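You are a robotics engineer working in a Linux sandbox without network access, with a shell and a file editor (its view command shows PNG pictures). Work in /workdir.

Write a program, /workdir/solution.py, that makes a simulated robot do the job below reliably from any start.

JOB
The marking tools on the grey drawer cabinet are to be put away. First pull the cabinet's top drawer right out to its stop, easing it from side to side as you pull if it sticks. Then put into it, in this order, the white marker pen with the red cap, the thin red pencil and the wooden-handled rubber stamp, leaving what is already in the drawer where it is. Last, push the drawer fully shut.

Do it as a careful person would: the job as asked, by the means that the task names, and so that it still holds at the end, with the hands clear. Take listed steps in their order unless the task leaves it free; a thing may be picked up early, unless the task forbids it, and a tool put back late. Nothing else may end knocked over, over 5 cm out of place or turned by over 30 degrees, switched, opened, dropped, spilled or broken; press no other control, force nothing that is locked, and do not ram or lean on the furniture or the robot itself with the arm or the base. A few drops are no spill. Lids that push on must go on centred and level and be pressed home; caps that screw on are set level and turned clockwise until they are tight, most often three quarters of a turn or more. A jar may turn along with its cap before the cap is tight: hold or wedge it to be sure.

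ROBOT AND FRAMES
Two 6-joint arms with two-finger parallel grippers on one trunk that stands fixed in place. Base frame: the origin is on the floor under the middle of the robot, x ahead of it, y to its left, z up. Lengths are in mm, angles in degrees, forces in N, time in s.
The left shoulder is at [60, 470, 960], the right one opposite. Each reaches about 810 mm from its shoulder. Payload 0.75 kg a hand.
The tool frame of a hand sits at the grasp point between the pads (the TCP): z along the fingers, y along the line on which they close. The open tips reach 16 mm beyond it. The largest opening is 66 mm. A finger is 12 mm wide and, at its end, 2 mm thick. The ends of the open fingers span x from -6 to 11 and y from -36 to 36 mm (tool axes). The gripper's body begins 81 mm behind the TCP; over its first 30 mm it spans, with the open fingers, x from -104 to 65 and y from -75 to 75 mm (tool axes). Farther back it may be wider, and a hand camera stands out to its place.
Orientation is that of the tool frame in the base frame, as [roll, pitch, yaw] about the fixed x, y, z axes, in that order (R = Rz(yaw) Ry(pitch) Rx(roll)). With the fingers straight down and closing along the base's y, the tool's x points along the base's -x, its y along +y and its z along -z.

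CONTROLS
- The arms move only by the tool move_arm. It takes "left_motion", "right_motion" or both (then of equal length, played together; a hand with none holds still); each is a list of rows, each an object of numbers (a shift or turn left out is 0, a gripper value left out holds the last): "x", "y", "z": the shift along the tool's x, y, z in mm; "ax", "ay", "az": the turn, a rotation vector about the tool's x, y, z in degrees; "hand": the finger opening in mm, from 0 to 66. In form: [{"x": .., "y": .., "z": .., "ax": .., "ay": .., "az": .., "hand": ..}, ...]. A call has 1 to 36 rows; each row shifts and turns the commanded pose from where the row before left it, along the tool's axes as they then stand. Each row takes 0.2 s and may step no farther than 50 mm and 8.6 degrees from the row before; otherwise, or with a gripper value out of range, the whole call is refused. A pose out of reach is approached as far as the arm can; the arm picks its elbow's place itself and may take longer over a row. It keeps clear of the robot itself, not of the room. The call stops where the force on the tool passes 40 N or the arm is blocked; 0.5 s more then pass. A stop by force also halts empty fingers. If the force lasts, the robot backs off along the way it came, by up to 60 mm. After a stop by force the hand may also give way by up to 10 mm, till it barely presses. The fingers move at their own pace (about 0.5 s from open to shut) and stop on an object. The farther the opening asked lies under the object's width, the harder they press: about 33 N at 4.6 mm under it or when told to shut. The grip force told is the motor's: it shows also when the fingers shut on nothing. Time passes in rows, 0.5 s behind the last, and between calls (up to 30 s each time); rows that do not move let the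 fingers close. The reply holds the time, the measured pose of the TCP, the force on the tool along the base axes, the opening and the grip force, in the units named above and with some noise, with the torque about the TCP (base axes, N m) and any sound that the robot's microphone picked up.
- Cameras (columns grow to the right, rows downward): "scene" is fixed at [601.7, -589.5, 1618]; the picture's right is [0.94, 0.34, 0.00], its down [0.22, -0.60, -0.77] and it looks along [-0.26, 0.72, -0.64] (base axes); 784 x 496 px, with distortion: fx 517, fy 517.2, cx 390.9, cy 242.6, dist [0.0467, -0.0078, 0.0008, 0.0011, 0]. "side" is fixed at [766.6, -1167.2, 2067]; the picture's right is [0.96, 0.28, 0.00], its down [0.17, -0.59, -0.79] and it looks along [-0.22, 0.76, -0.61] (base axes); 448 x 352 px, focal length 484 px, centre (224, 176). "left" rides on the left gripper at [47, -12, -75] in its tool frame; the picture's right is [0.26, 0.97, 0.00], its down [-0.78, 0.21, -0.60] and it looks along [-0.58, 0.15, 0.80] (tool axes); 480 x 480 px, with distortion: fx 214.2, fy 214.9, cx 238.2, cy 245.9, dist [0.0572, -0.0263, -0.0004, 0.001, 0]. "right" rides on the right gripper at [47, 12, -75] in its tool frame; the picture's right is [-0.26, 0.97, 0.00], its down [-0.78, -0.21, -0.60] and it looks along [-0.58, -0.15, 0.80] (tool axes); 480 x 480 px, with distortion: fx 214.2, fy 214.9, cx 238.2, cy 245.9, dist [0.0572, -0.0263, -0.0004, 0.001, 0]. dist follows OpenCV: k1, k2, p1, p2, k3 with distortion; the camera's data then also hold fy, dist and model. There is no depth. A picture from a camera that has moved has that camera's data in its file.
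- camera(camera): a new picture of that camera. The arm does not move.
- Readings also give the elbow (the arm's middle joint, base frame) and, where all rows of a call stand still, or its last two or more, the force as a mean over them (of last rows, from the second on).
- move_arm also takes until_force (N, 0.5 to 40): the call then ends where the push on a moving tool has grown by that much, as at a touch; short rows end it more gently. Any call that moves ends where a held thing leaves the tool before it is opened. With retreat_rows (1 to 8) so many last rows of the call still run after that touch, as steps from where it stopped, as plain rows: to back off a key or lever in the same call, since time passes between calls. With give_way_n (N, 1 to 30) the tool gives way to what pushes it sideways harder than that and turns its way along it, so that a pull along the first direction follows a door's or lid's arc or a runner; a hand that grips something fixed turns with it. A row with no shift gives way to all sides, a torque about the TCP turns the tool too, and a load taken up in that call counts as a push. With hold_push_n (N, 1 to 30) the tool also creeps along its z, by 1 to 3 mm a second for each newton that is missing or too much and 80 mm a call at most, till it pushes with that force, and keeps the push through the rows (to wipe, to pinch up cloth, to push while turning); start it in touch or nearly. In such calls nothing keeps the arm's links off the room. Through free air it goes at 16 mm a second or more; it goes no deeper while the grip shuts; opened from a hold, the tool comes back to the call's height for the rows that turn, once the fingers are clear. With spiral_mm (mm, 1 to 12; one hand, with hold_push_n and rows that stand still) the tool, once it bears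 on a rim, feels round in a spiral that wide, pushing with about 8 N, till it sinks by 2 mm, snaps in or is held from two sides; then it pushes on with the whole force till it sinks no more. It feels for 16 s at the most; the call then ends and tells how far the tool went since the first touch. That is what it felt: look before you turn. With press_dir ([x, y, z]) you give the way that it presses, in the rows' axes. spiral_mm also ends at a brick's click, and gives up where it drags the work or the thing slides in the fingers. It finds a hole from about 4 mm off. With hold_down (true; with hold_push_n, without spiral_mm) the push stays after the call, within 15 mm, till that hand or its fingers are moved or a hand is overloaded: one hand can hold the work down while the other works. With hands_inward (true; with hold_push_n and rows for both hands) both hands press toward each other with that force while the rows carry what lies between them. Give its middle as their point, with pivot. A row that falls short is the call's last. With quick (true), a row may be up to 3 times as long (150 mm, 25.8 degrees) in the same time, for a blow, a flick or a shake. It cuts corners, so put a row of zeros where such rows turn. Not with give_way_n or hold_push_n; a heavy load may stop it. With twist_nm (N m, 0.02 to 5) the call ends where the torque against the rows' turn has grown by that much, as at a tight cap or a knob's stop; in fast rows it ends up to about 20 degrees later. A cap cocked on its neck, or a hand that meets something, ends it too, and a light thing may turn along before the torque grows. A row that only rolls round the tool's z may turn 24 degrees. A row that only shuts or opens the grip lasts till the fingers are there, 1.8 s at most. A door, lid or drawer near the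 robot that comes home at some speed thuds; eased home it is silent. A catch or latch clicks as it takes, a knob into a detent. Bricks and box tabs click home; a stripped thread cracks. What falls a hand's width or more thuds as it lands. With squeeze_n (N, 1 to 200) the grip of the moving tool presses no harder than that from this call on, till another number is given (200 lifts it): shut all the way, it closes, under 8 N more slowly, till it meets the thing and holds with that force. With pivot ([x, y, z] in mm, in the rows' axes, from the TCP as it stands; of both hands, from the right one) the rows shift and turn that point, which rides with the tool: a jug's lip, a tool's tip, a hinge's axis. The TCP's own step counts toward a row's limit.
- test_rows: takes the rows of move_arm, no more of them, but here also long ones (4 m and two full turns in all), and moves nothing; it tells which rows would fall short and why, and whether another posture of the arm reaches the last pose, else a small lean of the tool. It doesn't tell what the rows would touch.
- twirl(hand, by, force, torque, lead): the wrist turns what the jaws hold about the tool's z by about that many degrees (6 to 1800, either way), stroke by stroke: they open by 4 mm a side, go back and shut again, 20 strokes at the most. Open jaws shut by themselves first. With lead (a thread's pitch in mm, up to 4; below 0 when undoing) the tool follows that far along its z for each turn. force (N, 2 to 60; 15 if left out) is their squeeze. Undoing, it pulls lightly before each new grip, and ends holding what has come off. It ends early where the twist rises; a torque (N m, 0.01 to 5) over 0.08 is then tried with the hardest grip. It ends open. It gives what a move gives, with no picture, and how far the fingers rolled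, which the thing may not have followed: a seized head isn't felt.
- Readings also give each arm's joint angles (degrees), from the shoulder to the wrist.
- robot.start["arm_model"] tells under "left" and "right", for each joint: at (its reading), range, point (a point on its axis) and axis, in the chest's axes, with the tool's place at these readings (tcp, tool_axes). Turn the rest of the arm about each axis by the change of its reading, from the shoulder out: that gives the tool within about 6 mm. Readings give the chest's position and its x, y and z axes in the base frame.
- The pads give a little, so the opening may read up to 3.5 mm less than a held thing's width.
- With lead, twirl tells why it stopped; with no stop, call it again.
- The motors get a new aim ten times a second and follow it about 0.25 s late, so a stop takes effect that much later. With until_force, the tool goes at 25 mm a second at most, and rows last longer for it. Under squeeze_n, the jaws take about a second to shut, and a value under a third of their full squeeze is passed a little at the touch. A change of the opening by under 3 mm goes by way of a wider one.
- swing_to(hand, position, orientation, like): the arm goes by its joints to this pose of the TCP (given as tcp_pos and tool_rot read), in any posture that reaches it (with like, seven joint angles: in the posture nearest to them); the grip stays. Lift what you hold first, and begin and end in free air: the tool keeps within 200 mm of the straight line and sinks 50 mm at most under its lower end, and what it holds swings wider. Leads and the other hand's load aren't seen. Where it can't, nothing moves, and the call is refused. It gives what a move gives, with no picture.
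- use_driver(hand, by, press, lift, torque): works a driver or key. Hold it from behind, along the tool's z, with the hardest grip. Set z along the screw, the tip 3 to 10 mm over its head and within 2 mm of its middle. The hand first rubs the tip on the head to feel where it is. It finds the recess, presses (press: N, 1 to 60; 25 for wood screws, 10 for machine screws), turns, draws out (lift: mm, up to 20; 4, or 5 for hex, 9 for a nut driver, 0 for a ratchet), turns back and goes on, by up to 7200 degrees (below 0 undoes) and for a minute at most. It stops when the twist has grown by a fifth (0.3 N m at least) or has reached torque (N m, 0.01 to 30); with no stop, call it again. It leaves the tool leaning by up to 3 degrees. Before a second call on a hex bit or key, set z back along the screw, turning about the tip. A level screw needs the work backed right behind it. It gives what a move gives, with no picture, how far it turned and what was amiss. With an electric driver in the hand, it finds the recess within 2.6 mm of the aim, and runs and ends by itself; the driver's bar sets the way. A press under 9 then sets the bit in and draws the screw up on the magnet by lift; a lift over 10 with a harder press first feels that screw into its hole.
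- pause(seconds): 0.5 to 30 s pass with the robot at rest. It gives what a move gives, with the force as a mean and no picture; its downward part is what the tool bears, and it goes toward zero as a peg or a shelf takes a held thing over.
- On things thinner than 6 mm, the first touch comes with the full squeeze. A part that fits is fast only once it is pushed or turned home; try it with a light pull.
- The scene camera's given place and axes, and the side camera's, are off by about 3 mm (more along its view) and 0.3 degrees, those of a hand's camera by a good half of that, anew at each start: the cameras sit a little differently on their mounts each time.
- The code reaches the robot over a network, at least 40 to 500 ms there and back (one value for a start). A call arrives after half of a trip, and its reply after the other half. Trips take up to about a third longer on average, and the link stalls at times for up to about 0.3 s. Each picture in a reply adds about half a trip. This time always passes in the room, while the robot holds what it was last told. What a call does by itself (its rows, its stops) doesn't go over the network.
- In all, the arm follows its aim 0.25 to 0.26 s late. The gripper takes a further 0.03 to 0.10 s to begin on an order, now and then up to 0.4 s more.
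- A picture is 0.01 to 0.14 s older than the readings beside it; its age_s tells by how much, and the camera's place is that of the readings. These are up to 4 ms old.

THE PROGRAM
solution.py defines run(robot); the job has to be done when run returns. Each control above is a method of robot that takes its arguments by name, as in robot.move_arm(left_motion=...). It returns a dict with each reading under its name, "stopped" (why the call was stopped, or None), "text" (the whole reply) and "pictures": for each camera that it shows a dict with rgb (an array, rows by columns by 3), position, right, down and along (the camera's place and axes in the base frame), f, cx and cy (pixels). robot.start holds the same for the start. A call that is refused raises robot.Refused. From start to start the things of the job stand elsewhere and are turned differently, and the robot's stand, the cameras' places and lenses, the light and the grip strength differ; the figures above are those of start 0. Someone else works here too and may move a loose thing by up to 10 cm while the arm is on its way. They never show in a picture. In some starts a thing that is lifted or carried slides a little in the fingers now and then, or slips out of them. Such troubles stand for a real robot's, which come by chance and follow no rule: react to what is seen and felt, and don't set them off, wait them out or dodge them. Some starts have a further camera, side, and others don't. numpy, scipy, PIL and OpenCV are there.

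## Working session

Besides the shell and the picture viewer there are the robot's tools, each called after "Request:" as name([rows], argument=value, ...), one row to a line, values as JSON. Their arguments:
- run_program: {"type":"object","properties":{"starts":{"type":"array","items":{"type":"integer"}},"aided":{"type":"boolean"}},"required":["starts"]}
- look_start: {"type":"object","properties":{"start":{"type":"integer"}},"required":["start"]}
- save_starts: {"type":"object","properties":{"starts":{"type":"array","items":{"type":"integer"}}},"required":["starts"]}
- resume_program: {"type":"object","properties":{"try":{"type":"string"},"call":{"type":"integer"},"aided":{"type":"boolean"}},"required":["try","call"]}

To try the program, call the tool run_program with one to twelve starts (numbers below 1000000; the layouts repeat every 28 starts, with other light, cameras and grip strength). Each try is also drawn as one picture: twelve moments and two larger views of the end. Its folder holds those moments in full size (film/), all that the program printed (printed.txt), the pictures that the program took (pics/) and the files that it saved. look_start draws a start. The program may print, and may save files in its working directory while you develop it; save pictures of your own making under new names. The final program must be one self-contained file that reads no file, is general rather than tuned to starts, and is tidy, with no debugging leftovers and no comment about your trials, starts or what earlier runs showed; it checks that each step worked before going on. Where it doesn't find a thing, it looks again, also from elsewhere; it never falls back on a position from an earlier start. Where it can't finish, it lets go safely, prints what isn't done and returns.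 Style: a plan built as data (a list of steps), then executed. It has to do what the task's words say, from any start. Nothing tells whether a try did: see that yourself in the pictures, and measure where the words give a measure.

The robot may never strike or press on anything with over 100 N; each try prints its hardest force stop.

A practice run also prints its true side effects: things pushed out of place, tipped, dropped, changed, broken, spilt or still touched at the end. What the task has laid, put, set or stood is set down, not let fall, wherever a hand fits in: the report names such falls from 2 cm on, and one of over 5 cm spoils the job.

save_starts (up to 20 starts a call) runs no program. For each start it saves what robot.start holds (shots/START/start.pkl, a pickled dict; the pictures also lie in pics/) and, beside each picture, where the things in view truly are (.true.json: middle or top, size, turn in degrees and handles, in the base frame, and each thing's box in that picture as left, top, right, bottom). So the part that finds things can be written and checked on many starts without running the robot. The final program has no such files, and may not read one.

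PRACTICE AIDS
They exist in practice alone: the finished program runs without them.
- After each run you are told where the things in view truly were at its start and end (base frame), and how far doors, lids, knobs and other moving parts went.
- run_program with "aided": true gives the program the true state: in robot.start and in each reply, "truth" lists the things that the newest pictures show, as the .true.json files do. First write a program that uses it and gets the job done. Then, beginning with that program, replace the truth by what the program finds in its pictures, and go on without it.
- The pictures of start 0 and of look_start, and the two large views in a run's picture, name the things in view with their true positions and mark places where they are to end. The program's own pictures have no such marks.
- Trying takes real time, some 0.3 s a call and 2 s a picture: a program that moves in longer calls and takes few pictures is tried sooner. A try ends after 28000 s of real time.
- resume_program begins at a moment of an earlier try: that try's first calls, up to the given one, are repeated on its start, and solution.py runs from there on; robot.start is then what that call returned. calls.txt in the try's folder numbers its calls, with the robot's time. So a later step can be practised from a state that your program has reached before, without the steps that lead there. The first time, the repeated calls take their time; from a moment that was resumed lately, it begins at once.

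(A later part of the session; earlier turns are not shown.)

Request:
run_program(starts=[3], aided=true)

```text
start 3: the program ran to its end; ended at 20 s after 28 calls; force stops 0; side effects: none; picture: runs/004_start3/film.png
truly, at the start (base frame, mm): top decal cabinet drawer middle [500.0, 317.0, 855.0], slid to 0.0 (shut 0.0, open 365.0); marker pen middle [498.0, 274.0, 959.0], turned -170.0 degrees; pencil middle [390.0, 568.0, 954.0], turned 65.0 degrees; rubber stamp middle [331.0, 412.0, 988.0], turned -139.0 degrees; measuring jug middle [310.0, -760.0, 952.0], turned -130.0 degrees; kettle lid middle [525.0, -777.0, 1095.0], turned to -0.0 degrees (shut 0.0, open 82.0); kettle switch middle [416.0, -792.0, 918.0], turned to 0.0 degrees (shut 0.0, open 14.0); kettle middle [515.0, -803.0, 994.0], turned -110.0 degrees
truly, at the end (base frame, mm): top decal cabinet drawer middle [500.0, 317.0, 855.0], slid to 0.0 (shut 0.0, open 365.0); marker pen middle [498.0, 274.0, 959.0], turned -170.0 degrees; pencil middle [390.0, 568.0, 954.0], turned 65.0 degrees; rubber stamp middle [331.0, 412.0, 988.0], turned -139.0 degrees; second decal cabinet drawer middle [500.0, 317.0, 742.0], slid to 0.0 (shut 0.0, open 365.0); third decal cabinet drawer middle [500.0, 317.0, 628.0], slid to 0.0 (shut 0.0, open 365.0); fourth decal cabinet drawer middle [500.0, 317.0, 515.0], slid to 0.0 (shut 0.0, open 365.0)
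truly, parts that move: top decal cabinet drawer slides from 0 (shut) to 365 (open) mm: 0 at the start, 0 to 0 on the way, 0 at the end; kettle lid turns from 0 (shut) to 82 (open) degrees: -0 at the start, -0 to -0 on the way, -0 at the end; kettle switch turns from 0 (shut) to 14 (open) degrees: 0 at the start, 0 to 0 on the way, 0 at the end; second decal cabinet drawer slides from 0 (shut) to 365 (open) mm: 0 at the start, 0 to 0 on the way, 0 at the end; third decal cabinet drawer slides from 0 (shut) to 365 (open) mm: 0 at the start, 0 to 0 on the way, 0 at the end; fourth decal cabinet drawer slides from 0 (shut) to 365 (open) mm: 0 at the start, 0 to 0 on the way, 0 at the end
go[ 618.9 -355.3 1334.1] t 3.0 [618.4, -357.2, 1329.4] [91.1, 34.6, 126.9] F [-15.3, -0.3, -9.5] w 66.0 0.1 stop None dr [0.0] []
 t 4.2 [618.8, -357.1, 1331.7] [90.6, 34.5, 126.5] F [-15.5, -0.4, -9.2] w 66.0 0.1 stop None dr [0.0] []
go[ 618.9 -355.3 1334.1] t 5.7 [619.2, -356.9, 1332.6] [90.5, 34.3, 126.5] F [-17.0, 0.1, -10.3] w 0.0 24.7 stop None dr [0.0] []
 t 6.9 [619.2, -356.9, 1332.9] [90.4, 34.3, 126.4] F [-14.5, -0.2, -8.8] w 0.0 25.1 stop None dr [0.0] []
go[ 618.9 -355.3 1334.1] t 8.2 [619.1, -356.7, 1333.3] [90.3, 34.4, 126.4] F [-5.7, -1.0, -1.5] w 24.0 0.0 stop None dr [0.0] []
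 t 9.4 [619.2, -356.7, 1333.3] [90.3, 34.4, 126.4] F [-5.2, -1.1, -1.0] w 24.0 0.1 stop None dr [0.0] []
go[ 618.9 -355.3 1334.1] t 12.7 [619.8, -356.1, 1333.5] [90.3, -55.0, 125.8] F [5.3, -1.0, 7.1] w 24.0 0.1 stop None dr [0.0] []
 t 13.8 [619.9, -356.1, 1333.1] [90.4, -55.1, 125.8] F [4.3, -0.7, 6.0] w 24.0 0.1 stop None dr [0.0] []
(array([-62.9,  23.3,  61.4, -41.6, 100.9, -64.4]), np.float64(549.0062039662207))
go[ 380.  130. 1090.] t 15.9 [377.4, 133.1, 1088.9] [156.2, 34.5, 179.8] F [-7.4, 17.6, -8.2] w 23.9 0.1 stop None dr [0.0] []
(array([-59.8,  38. ,  59.4, -41.1,  89.3, -70.5]), np.float64(553.2896302039246))
go[431.6  93.4 971.3] t 17.6 [429.5, 96.8, 971.3] [155.3, 34.7, 179.2] F [-10.0, 17.3, -2.4] w 23.9 0.0 stop None dr [0.0] []
(array([-56.2,  38.9,  65. , -41.9,  82. , -72.2]), np.float64(540.4771500131573))
go[457.9 113.6 933.9] t 18.9 [457.4, 113.9, 938.6] [156.4, 35.1, -180.0] F [1.4, -4.1, 5.8] w 23.9 0.0 stop None dr [0.0] []
(array([-53.3,  40.6,  67.9, -42.9,  76.8, -73.2]), np.float64(533.3895926266881))
go[479.  129.8 903.9] t 20.0 [479.0, 128.3, 907.7] [156.4, 35.1, -180.0] F [2.0, -2.9, 5.1] w 23.9 0.1 stop None dr [0.0] []
```

```bash
cd /workdir; cat > dev/v1.py <<'E'
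exec(open('dev/lib0.py').read())
L=pickle.load(open('runs/004_start3/log.pkl','rb'))
P=[(t,c,p,r) for t,r in L for c,p in r['pictures'].items()]
S=[x for x in P if x[1]=='scene']
g=[cv2.resize(S[i][2]['rgb'][90:400,200:560],None,fx=2,fy=2,interpolation=cv2.INTER_CUBIC) for i in range(4)]
g=[(255*(x/255.)**0.6).astype(np.uint8) for x in g]
cv2.imwrite('dev/a.png',np.vstack([np.hstack(g[:2]),np.hstack(g[2:])])[...,::-1])
Lf=[x[2]['rgb'] for x in P if x[1]=='left']
g=[cv2.resize(S[i][2]['rgb'][0:340,400:740],(480,480),interpolation=cv2.INTER_CUBIC) for i in (5,7)]
cv2.imwrite('dev/b.png',np.vstack([np.hstack(Lf[:3]),np.hstack([Lf[3]]+g)])[...,::-1])
E
python3 dev/v1.py
```

```text
(no output)
```

View /workdir/dev/a.png

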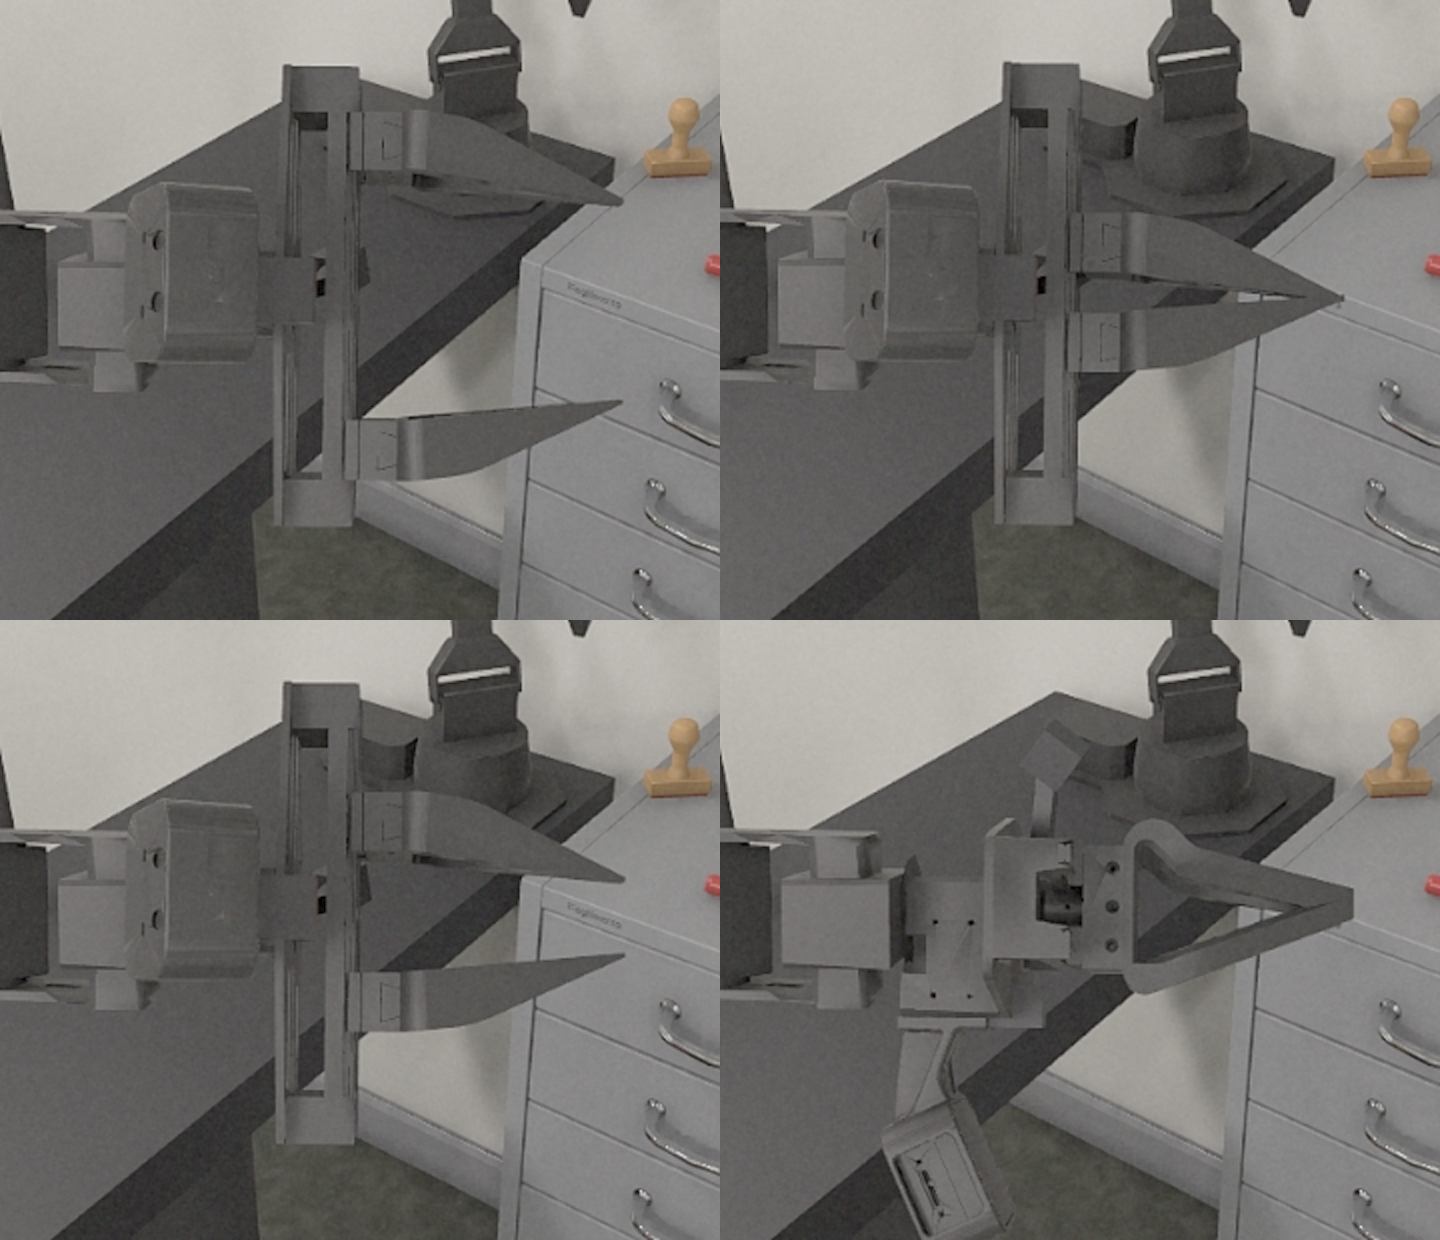

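View /workdir/dev/b.png

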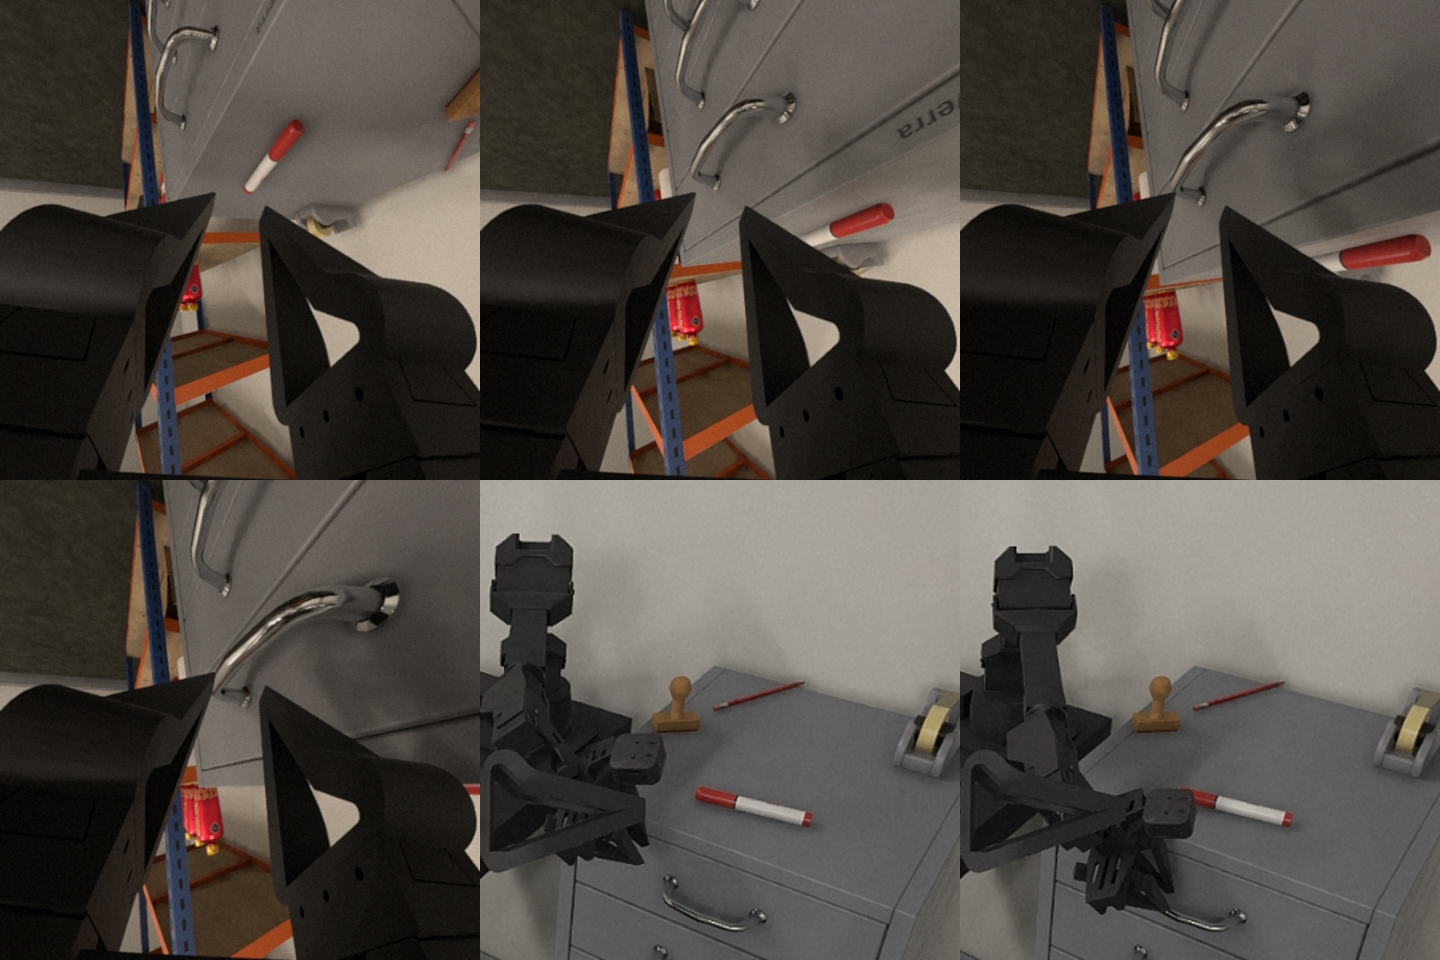

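```bash
cd /workdir; cat > dev/geo1.py <<'E'
import pickle, numpy as np, cv2, json, glob
def proj(p,P):
    Rm=np.array([p['right'],p['down'],p['along']]); c=(P-p['position'])@Rm.T
    x,y=c[...,0]/c[...,2],c[...,1]/c[...,2]
    k1,k2,p1,p2,k3=p.get('dist',np.zeros(5)); r2=x*x+y*y; g=1+k1*r2+k2*r2*r2
    return np.stack([p['f']*(x*g+2*p1*x*y+p2*(r2+2*x*x))+p['cx'],p.get('fy',p['f'])*(y*g+p1*(r2+2*y*y)+2*p2*x*y)+p['cy']],-1)
def cabpose(s):
    for f in glob.glob(f'shots/{s}/pics/*.true.json'):
        for t in json.load(open(f))['things']:
            if t['name'].startswith('top '):
                o=np.array(t['axis']);o/=np.linalg.norm(o); H=np.array(t['handles'][0])
                return np.array([H[0],H[1],0])-44*o, np.column_stack([np.cross(-o,[0,0,1]),-o,[0,0,1]])
if __name__=='__main__':
    tops=[];fr=[]
    for s in range(28):
        p=pickle.load(open(f'shots/{s}/start.pkl','rb'))['pictures']['scene']; O,R=cabpose(s)
        X,Y=np.meshgrid(np.arange(-250,250.),np.arange(500,-50.,-1))
        uv=proj(p,np.stack([X,Y,X*0+950],-1)@R.T+O).astype(np.float32)
        tops.append(cv2.remap(p['rgb'],uv[...,0],uv[...,1],cv2.INTER_CUBIC))
        X,Z=np.meshgrid(np.arange(-250,250.),np.arange(1000,0.,-1))
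        uv=proj(p,np.stack([X,X*0,Z],-1)@R.T+O).astype(np.float32)
        fr.append(cv2.remap(p['rgb'],uv[...,0],uv[...,1],cv2.INTER_CUBIC))
    a=np.vstack([np.median(tops,0),tops[13][:450]]).astype(np.uint8)
    cv2.imwrite('dev/a.png',np.hstack([a,fr[17],fr[13]])[...,::-1])
E
python3 dev/geo1.py
```

```text
(no output)
```

View /workdir/dev/a.png

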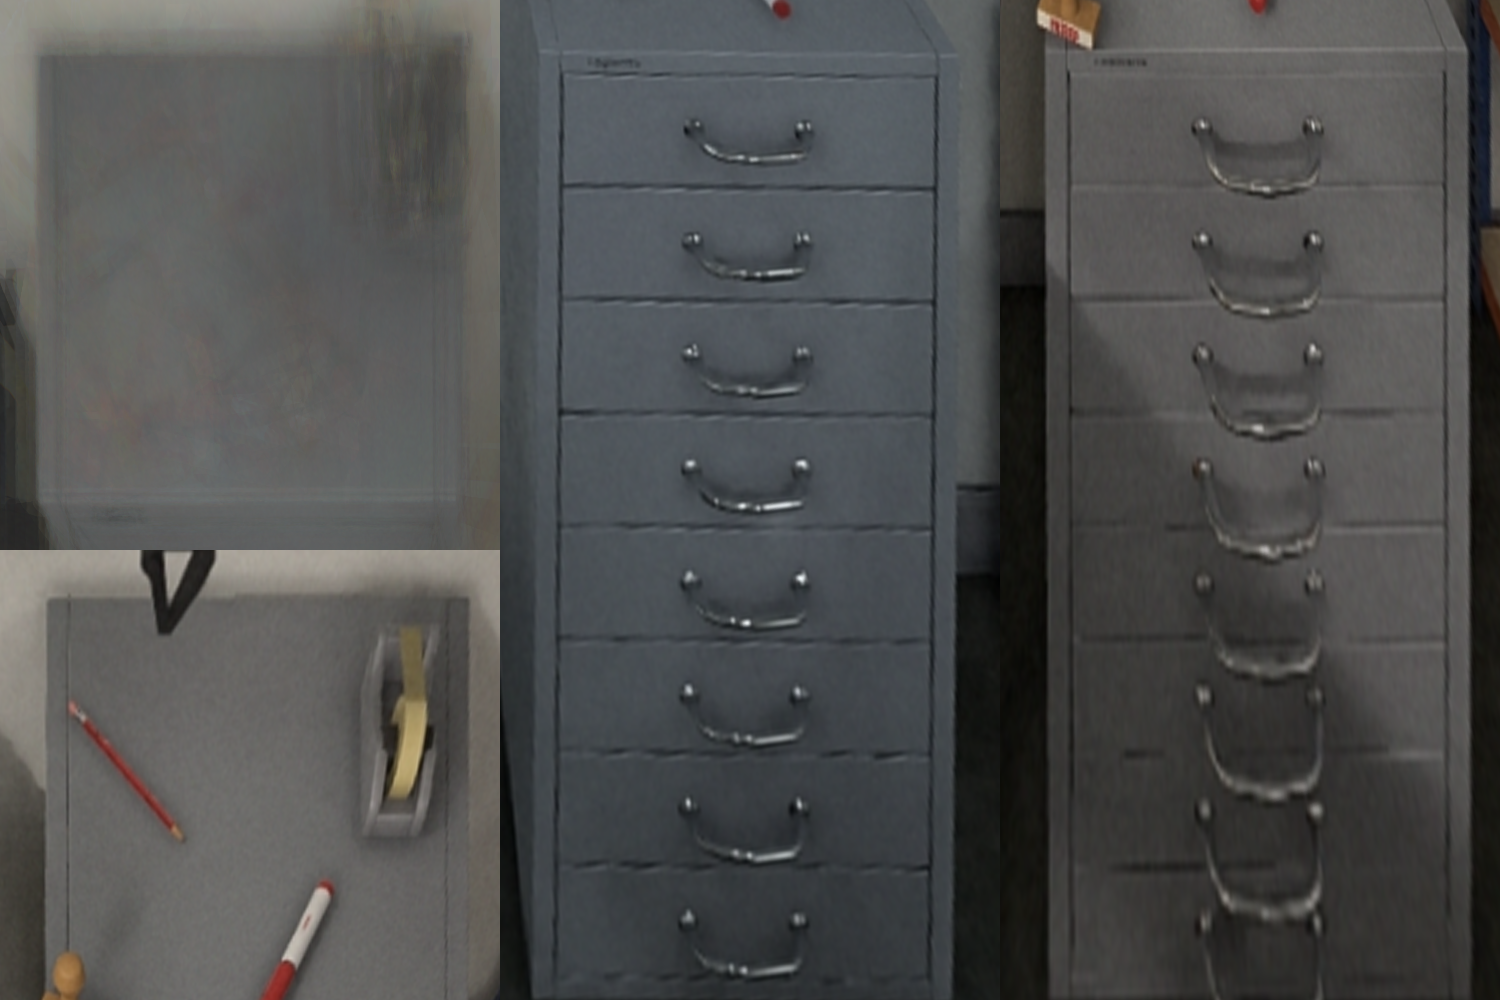

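```bash
cd /workdir; cat > dev/vis0.py <<'E'
import numpy as np, cv2
from scipy import ndimage
from scipy.spatial.transform import Rotation as Rot
UP=np.array([0.,0.,1.])
def rotv(v): return Rot.from_rotvec(np.asarray(v,float),degrees=True).as_matrix()
def rpy(a): return Rot.from_euler('xyz',a,degrees=True).as_matrix()
class View:
    def __init__(s,pic):
        s.rgb=np.asarray(pic['rgb']); s.pos=np.array(pic['position'],float)
        u,_,vt=np.linalg.svd(np.column_stack([pic['right'],pic['down'],pic['along']])); s.axes=u@vt
        s.K=np.array([[pic['f'],0,pic['cx']],[0,pic.get('fy',pic['f']),pic['cy']],[0,0,1.]])
        s.dist=np.array(pic.get('dist',np.zeros(5)),float)
        s.grey=np.log(s.rgb.astype(np.float32).mean(2)+12)
        s.free=np.ones(s.grey.shape,np.uint8)
    def project(s,P):
        c=(np.asarray(P,float)-s.pos)@s.axes
        z=np.maximum(c[...,2],1e-3); x,y=c[...,0]/z,c[...,1]/z
        k1,k2,p1,p2,k3=s.dist; r2=np.minimum(x*x+y*y,2.6); g=1+r2*(k1+r2*(k2+r2*k3))
        return np.stack([s.K[0,0]*(x*g+2*p1*x*y*(r2<2.6)+p2*(r2+2*x*x)*(r2<2.6))+s.K[0,2],s.K[1,1]*(y*g+(p1*(r2+2*y*y)+2*p2*x*y)*(r2<2.6))+s.K[1,2]],-1)
    def sample(s,img,uv):
        return ndimage.map_coordinates(img,[uv[...,1],uv[...,0]],order=1,cval=0)
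    def shift(s,d,pivot):
        R=rotv(d[3:]); s.pos=pivot+R@(s.pos-pivot)+d[:3]; s.axes=R@s.axes
W,D,TOP,T,PITCH=210.,450.,950.,22.,113.25
def cab_edges():
    E=[]
    for sx in (-1,1):
        E+=[((sx*W,0,TOP),(sx*W,D,TOP),'step'),((sx*(W-T),0,TOP),(sx*(W-T),D,TOP),'seam'),
            ((sx*W,0,TOP),(sx*W,0,30),'step'),((sx*(W-T-.5),0,TOP),(sx*(W-T-.5),0,30),'seam')]
    E+=[((-W,D,TOP),(W,D,TOP),'step'),((-W,0,TOP),(W,0,TOP),'rim')]
    E+=[((T-W,0,TOP-T-k*PITCH),(W-T,0,TOP-T-k*PITCH),'seam') for k in range(7)]
    return E
def hidden(eye,P,boxes):
    out=np.zeros(len(P),bool); d=P-eye; d=np.where(abs(d)<1e-6,1e-6,d)
    for lo,hi in boxes:
        a,b=(np.array(lo)+1-eye)/d,(np.array(hi)-1-eye)/d
        t0,t1=np.minimum(a,b).max(1),np.maximum(a,b).min(1)
        out|=(t0<t1)&(t0<1)&(t1>0)
    return out
KINDS=['step','seam','rim']
def edge_points(v,O,R,edges,boxes,gap=9):
    Ps,Ts,Ks,Is=[],[],[],[]
    eye=(v.pos-O)@R
    for i,(A,B,kind) in enumerate(edges):
        A,B=np.array(A,float),np.array(B,float); L=np.linalg.norm(B-A)
        P=A+np.outer(np.arange(5,L-4,1.5)/L,B-A)
        uv=v.project(P@R.T+O)
        ok=(v.sample(v.free,uv)>0)&~hidden(eye,P,boxes)
        P,uv=P[ok],uv[ok]
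        if len(P)<2: continue
        run=np.r_[0,np.cumsum(np.minimum(np.linalg.norm(np.diff(uv,axis=0),axis=1),gap))]
        P=P[np.unique(run//gap,return_index=True)[1]]
        Ps.append(P); Ts.append(np.tile((B-A)/L,(len(P),1))); Ks+= [KINDS.index(kind)]*len(P); Is+=[i]*len(P)
    if not Ps: return np.zeros((0,3)),np.zeros((0,3)),np.zeros(0,int),np.zeros(0,int)
    return np.vstack(Ps)@R.T+O,np.vstack(Ts)@R.T,np.array(Ks),np.array(Is)
def responses(v,P,Tn,K,reach):
    uv=v.project(P); t=v.project(P+Tn*.5)-uv; t/=np.linalg.norm(t,axis=1)[:,None]+1e-9; n=t[:,::-1]*[1,-1]
    s=np.arange(-reach-6,reach+6.1,.5)
    at=uv[:,None,None]+s[None,:,None,None]*n[:,None,None]+np.arange(-4,4.1,1.3)[None,None,:,None]*t[:,None,None]
    g=ndimage.gaussian_filter1d(v.sample(v.grey,at).mean(2),1.0,axis=1)
    ok=ndimage.minimum_filter1d(v.sample(v.free,at[:,:,3]),17,axis=1)>0
    sh=lambda k:np.roll(g,-k,1)
    step=np.minimum(abs(sh(2)-sh(-2))*1.5,abs(sh(5)+sh(8)-sh(-5)-sh(-8))/2*3)
    step=np.where((sh(2)-sh(-2))*(sh(5)+sh(8)-sh(-5)-sh(-8))>0,np.minimum(abs(sh(2)-sh(-2)),abs(sh(5)+sh(8)-sh(-5)-sh(-8))*.6),0)
    seam=np.maximum(np.minimum(sh(5),sh(-5))-g,0)*1.5
    ridge=np.maximum(g-np.maximum(sh(5),sh(-5)),0)*1.5
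    r=np.choose(K[:,None],[step,seam,np.maximum(step,ridge)])*ok
    noise=max(np.median(abs(sh(2)-sh(-2))[ok]) if ok.any() else 1,.004)
    return uv,n,(r/noise)[:,12:-12]
def jac(v,P,n,pivot):
    J=np.zeros((len(P),6)); uv=v.project(P)
    for k in range(3):
        e=np.eye(3)[k]
        J[:,k]=((v.project(P-e*.1)-uv)*n).sum(1)/.1
        J[:,3+k]=((v.project(P-np.cross(e,P-pivot)*np.radians(.05))-uv)*n).sum(1)/.05
    return J
def align(v,O,R,edges,boxes,pivot,sigma,seed=0,dbg=None):
    rng=np.random.default_rng(seed); sigma=np.array(sigma,float)
    pos0,ax0=v.pos.copy(),v.axes.copy(); total=np.zeros(6)
    def put(d):
        v.pos,v.axes=pos0.copy(),ax0.copy(); v.shift(d,pivot)
    for spread in (1.,.25):
        P,Tn,K,I=edge_points(v,O,R,edges,boxes)
        if len(P)<12: return None
        reach=int(8+36*spread)
        uv,n,r=responses(v,P,Tn,K,reach); J=jac(v,P,n,pivot)
        q=(r*r/(r*r+25)); q=q-q.mean(1,keepdims=True)*.5
        pop=total+rng.normal(size=(6000,6))*sigma*spread; pop[0]=total
        px=np.sqrt(((J*sigma*spread)**2).sum(1)).mean(); sc=spread
        for blur in [b for b in (6,4,2.8,2,1.4,1,.7) if b<=max(px/2.5,1.01)]:
            m=ndimage.gaussian_filter1d(ndimage.maximum_filter1d(q,int(blur*2)|1,axis=1),blur*1.5,axis=1); m[:,[0,-1]]=0
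            for it in range(2):
                k=np.clip(np.rint(((pop-total)@J.T+reach)*2).astype(int),0,m.shape[1]-1)
                sco=m[np.arange(len(P)),k].sum(1)-1.0*((pop/sigma)**2).sum(1)
                best=pop[np.argsort(-sco)[:60]]
                C=np.linalg.inv(J.T@J/len(P)/blur**2*2+np.diag(1/(sigma*spread*.4)**2))
                pop=np.vstack([best,np.repeat(best,30,0)+rng.multivariate_normal(np.zeros(6),C*.5,1800)])
        total=best[0].copy(); put(total)
    for win in (3,2.5,2,2):
        P,Tn,K,I=edge_points(v,O,R,edges,boxes,gap=6)
        if len(P)<12: return None
        uv,n,r=responses(v,P,Tn,K,4); J=jac(v,P,n,pivot)
        s=np.arange(-4,4.1,.5); k=np.argmax(r*np.exp(-(s/win)**2/2),1).clip(1,len(s)-2); i=np.arange(len(P))
        k=(k+np.argmax(np.stack([r[i,k-1],r[i,k],r[i,k+1]]),0)-1).clip(1,len(s)-2)
        a,b,c=r[i,k-1],r[i,k],r[i,k+1]
        e=s[k]+.5*np.clip(.5*(a-c)/np.minimum(a-2*b+c,-1e-6),-1,1)
        w0=b*b/(b*b+25)*(b>2.5); d=np.zeros(6)
        for _ in range(4):
            w=w0/(1+((e-J@d)/(win*.35))**2)**2/1.5**2
            Hs=(J.T*w)@J+np.diag(1/sigma**2)
            d=np.linalg.solve(Hs,J.T@(w*e)-total/sigma**2)
        total=total+d; put(total)
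    good=(w0>.3)&(abs(e-J@d)<1.2)
    if dbg is not None: dbg.update(uv=uv,n=n,e=e,good=good,I=I,J=J,P=P,w=w,res=e-J@d)
    return total,np.sqrt(np.diag(np.linalg.inv(Hs))),good.sum(),len(P)
FINGER=np.array([(-7,0,17),(8,0,17),(-7,3,17),(8,3,17),(-30,4,-52),(31,4,-52),(-30,27,-48),(31,27,-48),(-22,4,-72),(24,4,-72),(-22,28,-72),(24,28,-72),(-22,22,-28),(22,22,-28)],float)
def mask_fingers(v,p,R,w):
    for sy in (-1,1):
        uv=v.project(((FINGER+[0,w/2,0])*[1,sy,1])@R.T+p)
        cv2.fillConvexPoly(v.free,cv2.convexHull(np.clip(uv,-3000,3000).astype(np.int32)),0)
    v.free[462:]=0
    v.free=cv2.erode(v.free,np.ones((7,7),np.uint8))
def draw(v,dbg,sc=1):
    im=cv2.resize(v.rgb,None,fx=sc,fy=sc).copy()
    im=(255*(im/255.)**.75).astype(np.uint8)
    cs,_=cv2.findContours(cv2.resize(v.free,None,fx=sc,fy=sc),cv2.RETR_LIST,cv2.CHAIN_APPROX_NONE); cv2.drawContours(im,cs,-1,(0,0,255),1)
    for p,g in zip(dbg.get('uv',[]),dbg.get('good',[])):
        cv2.circle(im,tuple(np.rint((p+.5)*sc-.5).astype(int)),1,(0,255,0) if g else (255,0,255),-1)
    return im
E
cat > dev/t2.py <<'E'
import sys,time,pickle; sys.path.insert(0,'dev')
from vis0 import *; from geo1 import cabpose
np.set_printoptions(precision=1,suppress=True,linewidth=200)
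ims=[];box=[((-W,0,0),(W,D,TOP))]
for s in range(28):
    d=pickle.load(open(f'shots/{s}/start.pkl','rb')); O,R=cabpose(s)
    v=View(d['pictures']['scene']); dbg={}
    r0=align(v,O,R,cab_edges(),box,v.pos.copy(),[3,3,3,.3,.3,.3],dbg=dbg)
    v=View(d['pictures']['left']); p=np.array(d['left_tcp_pos']); mask_fingers(v,p,rpy(d['left_tool_rot']),66); dbg={}
    t=time.time(); r=align(v,O,R,cab_edges(),box,p,[8,8,8,3.5,3.5,3.5],dbg=dbg)
    print(s,r0[0],r0[2:][0],r0[3],'|',r[0],r[1],r[2],r[3],round(time.time()-t,1))
    ims.append(draw(v,dbg))
cv2.imwrite('dev/a.png',np.vstack([np.hstack(ims[i:i+3]) for i in (0,3)])[...,::-1])
E
python3 dev/t2.py
```

```text
0 [ 1.2 -1.7  1.6  0.2 -0.  -0.1] 354 482 | [ 7.   6.4 -2.3  3.1 -0.4  0.8] [0.5 1.7 1.4 0.5 0.2 0.1] 159 216 0.2
1 [ 0.3  2.3  0.5  0.4 -0.1  0.3] 108 230 | [-3.1 -4.9  1.8 -1.6 -2.3 -2.2] [0.6 1.8 1.5 0.3 0.2 0.1] 144 208 0.2
2 [0.3 0.5 0.  0.  0.  0.1] 84 217 | [-1.5  8.8  2.4  0.2  3.   0.5] [0.6 1.9 1.5 0.5 0.2 0.1] 117 210 0.2
3 [ 0.9 -1.8  1.  -0.1 -0.  -0.2] 457 530 | [0.9 8.8 0.7 1.1 0.3 3.4] [0.6 1.8 1.  0.3 0.1 0.1] 157 207 0.3
4 [-1.6  1.1 -2.3 -0.  -0.2  0. ] 446 503 | [ 0.5 -0.   4.  -2.2 -0.6  1.7] [0.8 3.1 0.4 0.5 0.2 0.1] 160 202 0.3
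5 [ 0.5  0.1 -1.   0.1 -0.2  0.1] 443 542 | [ 0.6 24.1 -0.1  1.1  0.2  3.9] [2.4 1.  7.6 0.2 1.  0.2] 85 404 0.6
6 [-0.8  1.6  0.7  0.1  0.1  0.2] 429 496 | [ 5.6  4.4 -1.8  2.5  1.1  0.9] [1.1 1.  4.7 0.2 0.5 0.1] 154 377 0.3
7 [-2.   2.2 -2.5 -0.2  0.  -0.2] 434 519 | [ 5.9 13.3 -4.5  1.1  0.1  2. ] [0.6 1.9 1.2 0.3 0.1 0.1] 153 211 0.2
8 [ 1.   0.7 -2.1 -0.1 -0.4 -0.5] 330 460 | [ 0.9  7.3 -2.5  1.6 -1.4 -0.8] [0.5 2.4 0.9 0.4 0.1 0.1] 186 256 0.3
9 [0.1 0.7 0.3 0.3 0.1 0.1] 165 418 | [ 2.   2.2  1.3  2.4 -1.8 -1.7] [2.5 1.2 7.6 0.2 0.7 0.2] 93 323 0.3
10 [ 0.9 -2.  -0.9 -0.3 -0.  -0. ] 369 487 | [-1.9  2.1  4.  -1.7  2.3 -1.9] [0.5 1.9 1.5 0.5 0.2 0.1] 157 203 0.2
11 [-1.7  6.2 -2.9  0.   0.1  0.1] 398 522 | [-2.2  7.1  4.7 -0.1  2.9  1.1] [0.5 1.5 2.2 0.3 0.3 0.1] 137 201 0.2
12 [-0.1  1.8 -3.  -0.1 -0.2  0. ] 478 514 | [ 0.6  6.9  0.7 -0.7  1.1 -2.5] [1.  2.4 0.9 0.4 0.2 0.1] 174 209 0.2
13 [ 0.3  2.4 -3.2 -0.   0.2  0.1] 305 460 | [-0.1  5.2  2.4  2.1  0.  -0.4] [0.8 2.9 0.4 0.4 0.2 0.1] 157 208 0.2
14 [ 2.  -1.8  0.9  0.  -0.1 -0.1] 370 493 | [ 0.9  3.5  4.8 -1.9  0.8 -3.5] [1.1 2.9 1.5 0.6 0.3 0.1] 165 227 0.3
15 [ 3.6 -2.2  2.2 -0.1  0.2 -0.3] 445 553 | [ 2.3  7.2 -0.   0.1 -1.5 -1.9] [0.6 1.8 1.3 0.3 0.1 0.1] 168 216 0.2
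16 [-0.1  0.1 -2.3  0.   0.  -0.1] 309 482 | [ 2.8  1.   6.1  0.6 -1.2 -1.2] [0.8 1.  4.4 0.3 0.5 0.1] 149 212 0.2
17 [ 0.3 -1.3  1.2  0.2 -0.3  0.1] 336 414 | [-0.5  7.1 -0.1  0.6 -2.4 -0.8] [2.5 2.5 1.1 0.3 0.4 0.2] 187 207 0.2
18 [-1.8  2.3 -2.9  0.1 -0.3 -0.2] 349 574 | [ 5.7  5.6  1.1  3.9 -3.1  2. ] [1.  1.9 1.7 0.5 0.3 0.1] 161 208 0.2
19 [-0.7 -0.4  0.8  0.3 -0.1  0.2] 396 485 | [ 0.9 -2.5 -1.6  1.2  0.1  1.1] [3.2 3.6 2.7 0.7 0.6 0.3] 73 130 0.1
20 [-0.4 -0.7 -1.4  0.1  0.1  0. ] 341 466 | [ 5.4  9.   0.3  4.5  1.2 -1.9] [0.9 2.6 1.  0.4 0.2 0.1] 147 199 0.3
21 [ 0.8 -0.5  0.3  0.1 -0.2 -0. ] 288 439 | [ 1.   6.4 -4.1 -0.6 -1.   0.1] [0.7 3.  1.  0.4 0.1 0.1] 155 217 0.2
22 [ 0.1 -2.9 -3.9 -0.2  0.   0. ] 476 533 | [ 1.7 14.3 -0.3  1.3 -0.8  4.4] [2.3 1.3 6.7 0.2 0.9 0.2] 91 393 0.4
23 [ 0.4  1.8 -5.1 -0.1  0.2  0.1] 441 521 | [-2.1  3.6  2.8 -2.7  1.7 -0.8] [0.6 1.9 1.1 0.3 0.1 0.1] 160 201 0.2
24 [ 1.5 -3.9 -1.2 -0.2  0.   0. ] 417 497 | [ 2.9  7.   0.4  3.4 -4.1 -2.4] [0.6 1.7 1.4 0.3 0.1 0.1] 175 222 0.2
25 [-0.9  0.5 -2.4 -0.2 -0.1  0.4] 339 448 | [-2.   1.8 -0.9 -1.3  2.1  0.7] [0.6 2.9 1.1 0.3 0.1 0.2] 140 202 0.2
26 [-1.   1.2 -2.9 -0.3 -0.2 -0.1] 465 543 | [ 1.4  5.2  0.2 -1.8 -0.1 -0.2] [0.6 1.7 1.1 0.3 0.1 0.1] 165 215 0.2
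27 [-1.5 -0.8  0.2  0.2 -0.1  0.3] 342 446 | [3.2 9.  3.6 2.4 1.  3.6] [1.  1.5 4.1 0.3 0.5 0.1] 148 196 0.2
```

View /workdir/dev/a.png

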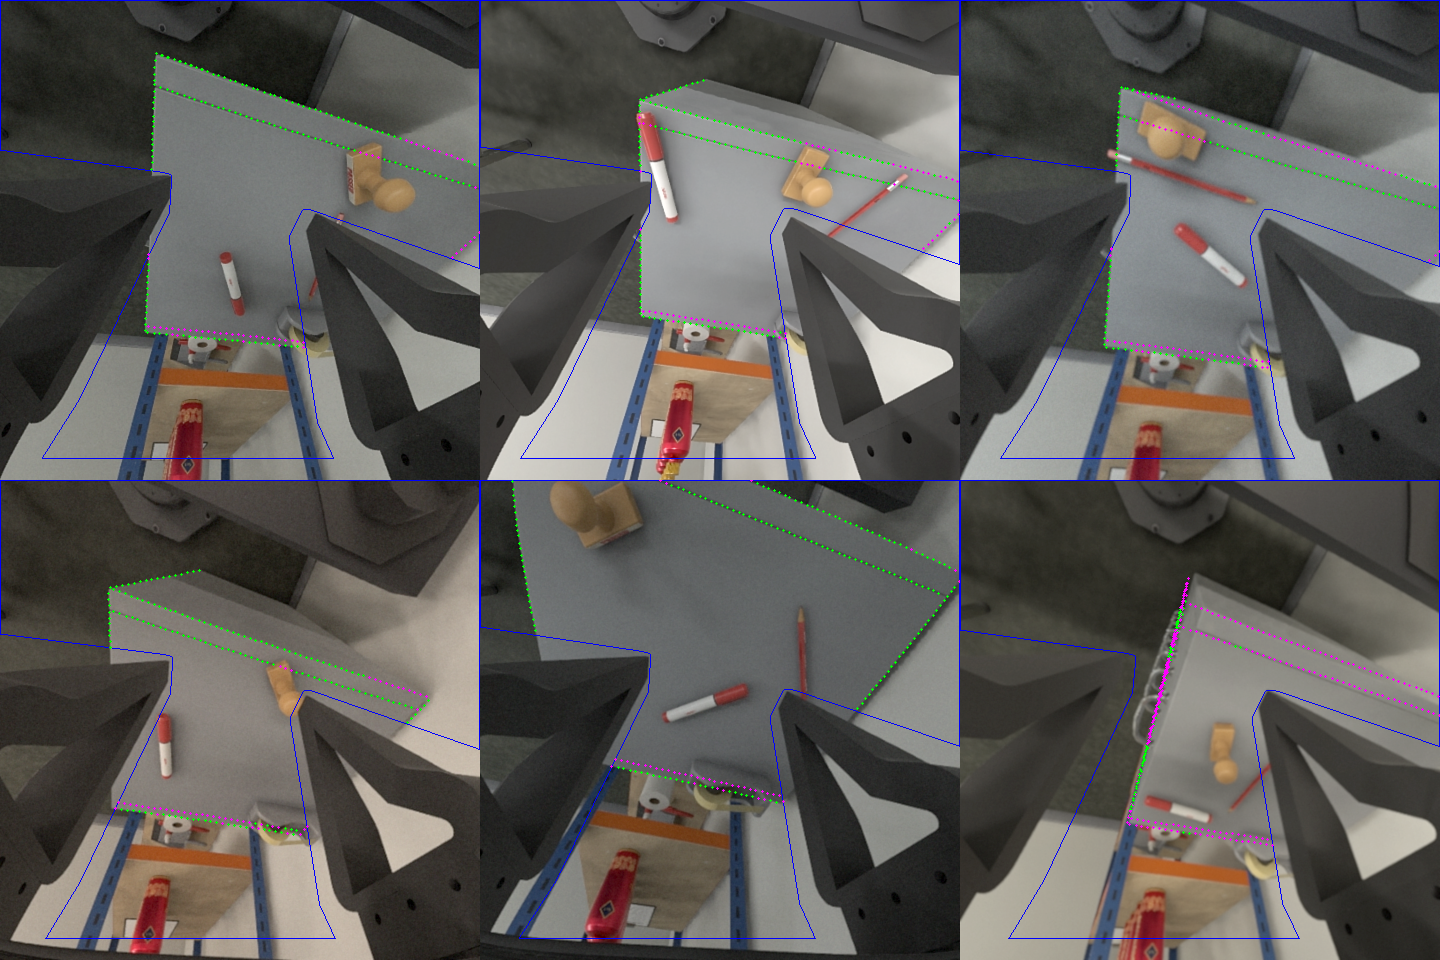

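```bash
cd /workdir; python3 - <<'E'
import re
s=open('dev/vis0.py').read()
s=s.replace("""        ok=(v.sample(v.free,uv)>0)&~hidden(eye,P,boxes)
""","""        ok=(v.sample(v.free,uv)>0)&~hidden(eye,P,boxes)
        if kind=='seam':
            face=np.array([0,0,1.]) if A[2]==B[2]==TOP else np.array([0,-1.,0])
            ok&=(eye-P)@face>.17*np.linalg.norm(eye-P,axis=1)
""")
open('dev/vis0.py','w').write(s)
E
cat > dev/t3.py <<'E'
import sys,time,pickle; sys.path.insert(0,'dev')
from vis0 import *; from geo1 import cabpose
np.set_printoptions(precision=2,suppress=True,linewidth=200)
box=[((-W,0,0),(W,D,TOP))]
def edges(m):
    Wd,S,S2,Dd,z0,pt,y0,top=m; E=[]
    for sx in (-1,1):
        E+=[((sx*Wd,y0,TOP),(sx*Wd,Dd,TOP),'step'),((sx*S,y0,TOP),(sx*S,Dd,TOP),'seam'),
            ((sx*Wd,y0,TOP),(sx*Wd,y0,30),'step'),((sx*S2,y0,TOP),(sx*S2,y0,30),'seam')]
    E+=[((-Wd,Dd,TOP),(Wd,Dd,TOP),'step'),((-Wd,y0,TOP+top),(Wd,y0,TOP+top),'rim')]
    E+=[((-S2,y0,z0-k*pt),(S2,y0,z0-k*pt),'seam') for k in range(7)]
    return E
m=np.array([210,188,187.5,450,928,113.25,0,0.])
L=pickle.load(open('runs/004_start3/log.pkl','rb'))
for it in range(3):
    Hs=np.eye(8)*1e-3; g=np.zeros(8); tot={'scene':[],'left':[],'side':[]}
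    jobs=[(s,c,pickle.load(open(f'shots/{s}/start.pkl','rb'))) for s in range(28) for c in ('scene','left','side')]+[(3,'left',r) for t,r in L if 'left' in r['pictures']]
    for s,c,d in jobs:
        O,R=cabpose(s); v=View(d['pictures'][c]); dbg={}
        if c=='left':
            p=np.array(d['left_tcp_pos']); mask_fingers(v,p,rpy(d['left_tool_rot']),d['left_gripper_width']); sg=np.array([8,8,8,3.5,3.5,3.5])
        else: p=v.pos.copy(); sg=np.array([3,3,3,.3,.3,.3])
        bx=[((-m[0]+.5,m[6]+.5,0),(m[0]-.5,m[3]-.5,TOP-.5+min(m[7],0)))]
        r=align(v,O,R,edges(m),bx,p,sg,dbg=dbg)
        if r is None: continue
        tot[c].append(r[0])
        if it==2 and c=='left' and (s in(5,6,9,22) or d['time_s']>0): print(s,r)
        P,I,n=dbg['P'],dbg['I'],dbg['n']; E0=edges(m); Jm=np.zeros((len(P),8))
        for k in range(8):
            E1=edges(m+np.eye(8)[k]*.1); dP=np.array([(np.array(E1[i][0])+E1[i][1]-np.array(E0[i][0])-E0[i][1])/2 for i in I])
            Jm[:,k]=((v.project(P+dP@R.T)-v.project(P))*n).sum(1)/.1
        J,w,e=dbg['J'],dbg['w'],dbg['res']
        A=(J.T*w)@J+np.diag(1/sg**2)*(1 if c!='left' else .2); B=(J.T*w)@Jm; a=J.T@(w*e)-r[0]/sg**2*(1 if c!='left' else .2)
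        Hs+=(Jm.T*w)@Jm-B.T@np.linalg.solve(A,B); g+=Jm.T@(w*e)-B.T@np.linalg.solve(A,a)
    m=m+np.linalg.solve(Hs,g); print(m,np.sqrt(np.diag(np.linalg.inv(Hs))))
    for c in tot: print(c,np.mean(tot[c],0),np.std(tot[c],0))
E
python3 dev/t3.py
```

```text
Traceback (most recent call last):
  File "/workdir/dev/t3.py", line 21, in <module>
    p=np.array(d['left_tcp_pos']); mask_fingers(v,p,rpy(d['left_tool_rot']),d['left_gripper_width']); sg=np.array([8,8,8,3.5,3.5,3.5])
               ~^^^^^^^^^^^^^^^^
KeyError: 'left_tcp_pos'
```

```bash
cd /workdir; python3 - <<'E'
import pickle,sys,numpy as np
sys.path.insert(0,'dev')
from vis0 import *
np.set_printoptions(precision=3,suppress=True,linewidth=200)
L=pickle.load(open('runs/004_start3/log.pkl','rb'))
print([ (k, v if k=='text' else '') for k,v in L[-2][1].items()]); print(list(L[-3][1]))
for s in range(0,28,4):
    d=pickle.load(open(f'shots/{s}/start.pkl','rb'))
    for h in ('left',):
        v=View(d['pictures'][h]); R=rpy(d[h+'_tool_rot']); print(s,h,R.T@(v.pos-d[h+'_tcp_pos']),(R.T@v.axes)[:,2],v.K[0,0],v.K[:2,2],v.dist[:2])
E
python3 - <<'E'
s=open('/workdir/dev/t3.py').read()
s=s.replace("[(3,'left',r) for t,r in L if 'left' in r['pictures']]","[(3,'left',{**L[i-1][1],**r}) for i,(t,r) in enumerate(L) if 'left' in r['pictures']]")
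open('/workdir/dev/t3.py','w').write(s)
E
cd /workdir; python3 dev/t3.py
```

```text
[('stopped', ''), ('text', 'taken'), ('taken', ''), ('truth', ''), ('pictures', '')]
['stopped', 'text', 'time_s', 'left_tcp_pos', 'left_tool_rot', 'left_contact_force', 'left_torque', 'left_gripper_width', 'left_grip_force', 'left_joint angles', 'left_elbow', 'right_tcp_pos', 'right_tool_rot', 'right_contact_force', 'right_torque', 'right_gripper_width', 'right_grip_force', 'right_joint angles', 'right_elbow', "left joints allow a turn about the tool's z of", 'chest position', 'chest axes', 'truth', 'pictures']
0 left [ 47.74  -11.654 -75.669] [-0.578  0.153  0.802] 214.2 [238.2 245.9] [ 0.057 -0.026]
4 left [ 46.753 -11.461 -75.415] [-0.575  0.153  0.804] 214.2 [238.2 245.9] [ 0.057 -0.026]
8 left [ 46.097 -12.335 -75.803] [-0.576  0.151  0.803] 214.2 [238.2 245.9] [ 0.057 -0.026]
12 left [ 46.405 -12.717 -75.423] [-0.577  0.153  0.802] 214.2 [238.2 245.9] [ 0.057 -0.026]
16 left [ 47.475 -11.654 -75.636] [-0.577  0.154  0.802] 214.2 [238.2 245.9] [ 0.057 -0.026]
20 left [ 48.063 -11.703 -75.846] [-0.576  0.153  0.803] 214.2 [238.2 245.9] [ 0.057 -0.026]
24 left [ 47.83  -13.203 -75.838] [-0.577  0.153  0.802] 214.2 [238.2 245.9] [ 0.057 -0.026]
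[210.01 188.3  187.19 448.01 929.42 113.1   -2.07   0.28] [0.14 0.14 0.14 1.18 0.32 0.1  0.91 0.35]
scene [ 0.06  0.19 -1.08  0.02 -0.05  0.01] [1.23 2.04 1.87 0.18 0.15 0.18]
left [ 1.14  5.01  1.12  0.51 -0.19  0.71] [2.56 3.56 2.67 1.82 1.76 2.48]
side [ 0.43  0.07  0.1   0.03 -0.02 -0.04] [0.79 0.97 0.46 0.13 0.09 0.09]
[210.01 188.4  187.09 447.64 929.8  113.04  -2.56   0.16] [0.14 0.14 0.14 1.17 0.31 0.1  0.91 0.32]
scene [ 0.08  0.11 -0.8  -0.02 -0.03  0.01] [1.22 2.15 1.85 0.18 0.15 0.18]
left [ 0.8   3.86  0.61  0.42 -0.29  0.73] [2.35 3.85 2.71 1.78 1.74 2.48]
side [ 0.44 -0.1   0.08 -0.01 -0.01 -0.04] [0.81 0.8  0.5  0.11 0.09 0.08]
5 (array([ 1.87,  5.45, -0.4 ,  0.77, -0.05,  5.9 ]), array([1.31, 1.01, 5.  , 0.23, 0.67, 0.13]), np.int64(119), 206)
6 (array([ 3.65,  2.92, -1.76,  2.02,  0.53,  1.06]), array([0.89, 0.97, 6.37, 0.19, 0.67, 0.11]), np.int64(143), 199)
9 (array([ 1.94,  2.05,  1.33,  1.42, -1.95, -1.54]), array([2.22, 0.92, 7.6 , 0.15, 0.68, 0.16]), np.int64(95), 150)
22 (array([ 1.01, 14.88, -1.39,  0.49, -1.03,  4.56]), array([1.73, 1.65, 5.48, 0.37, 0.7 , 0.12]), np.int64(138), 208)
3 (array([-2.17,  4.99, -3.39,  0.49,  3.2 ,  6.01]), array([3.55, 1.56, 3.36, 0.3 , 0.73, 0.53]), np.int64(64), 237)
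3 (array([ 0.92,  0.97,  6.52, -0.43, -1.68,  3.68]), array([6.17, 0.97, 0.41, 0.22, 0.25, 0.42]), np.int64(143), 266)
3 (array([ 1.02,  0.95,  6.18, -0.38, -1.55,  3.58]), array([5.74, 0.81, 0.32, 0.25, 0.21, 0.43]), np.int64(121), 239)
3 (array([-0.59,  0.81,  5.59, -0.13, -1.91,  3.29]), array([5.09, 0.55, 0.28, 0.25, 0.19, 0.4 ]), np.int64(113), 192)
[210.   188.43 187.06 447.6  929.93 113.01  -2.71   0.06] [0.14 0.14 0.14 1.17 0.31 0.1  0.91 0.31]
scene [ 0.1   0.09 -0.84 -0.02 -0.03  0.01] [1.2  2.13 1.87 0.18 0.15 0.18]
left [ 0.67  3.58  0.35  0.37 -0.32  0.73] [2.42 3.66 2.84 1.8  1.78 2.49]
side [ 0.44 -0.13  0.06 -0.02 -0.01 -0.04] [0.81 0.75 0.51 0.11 0.09 0.08]
```

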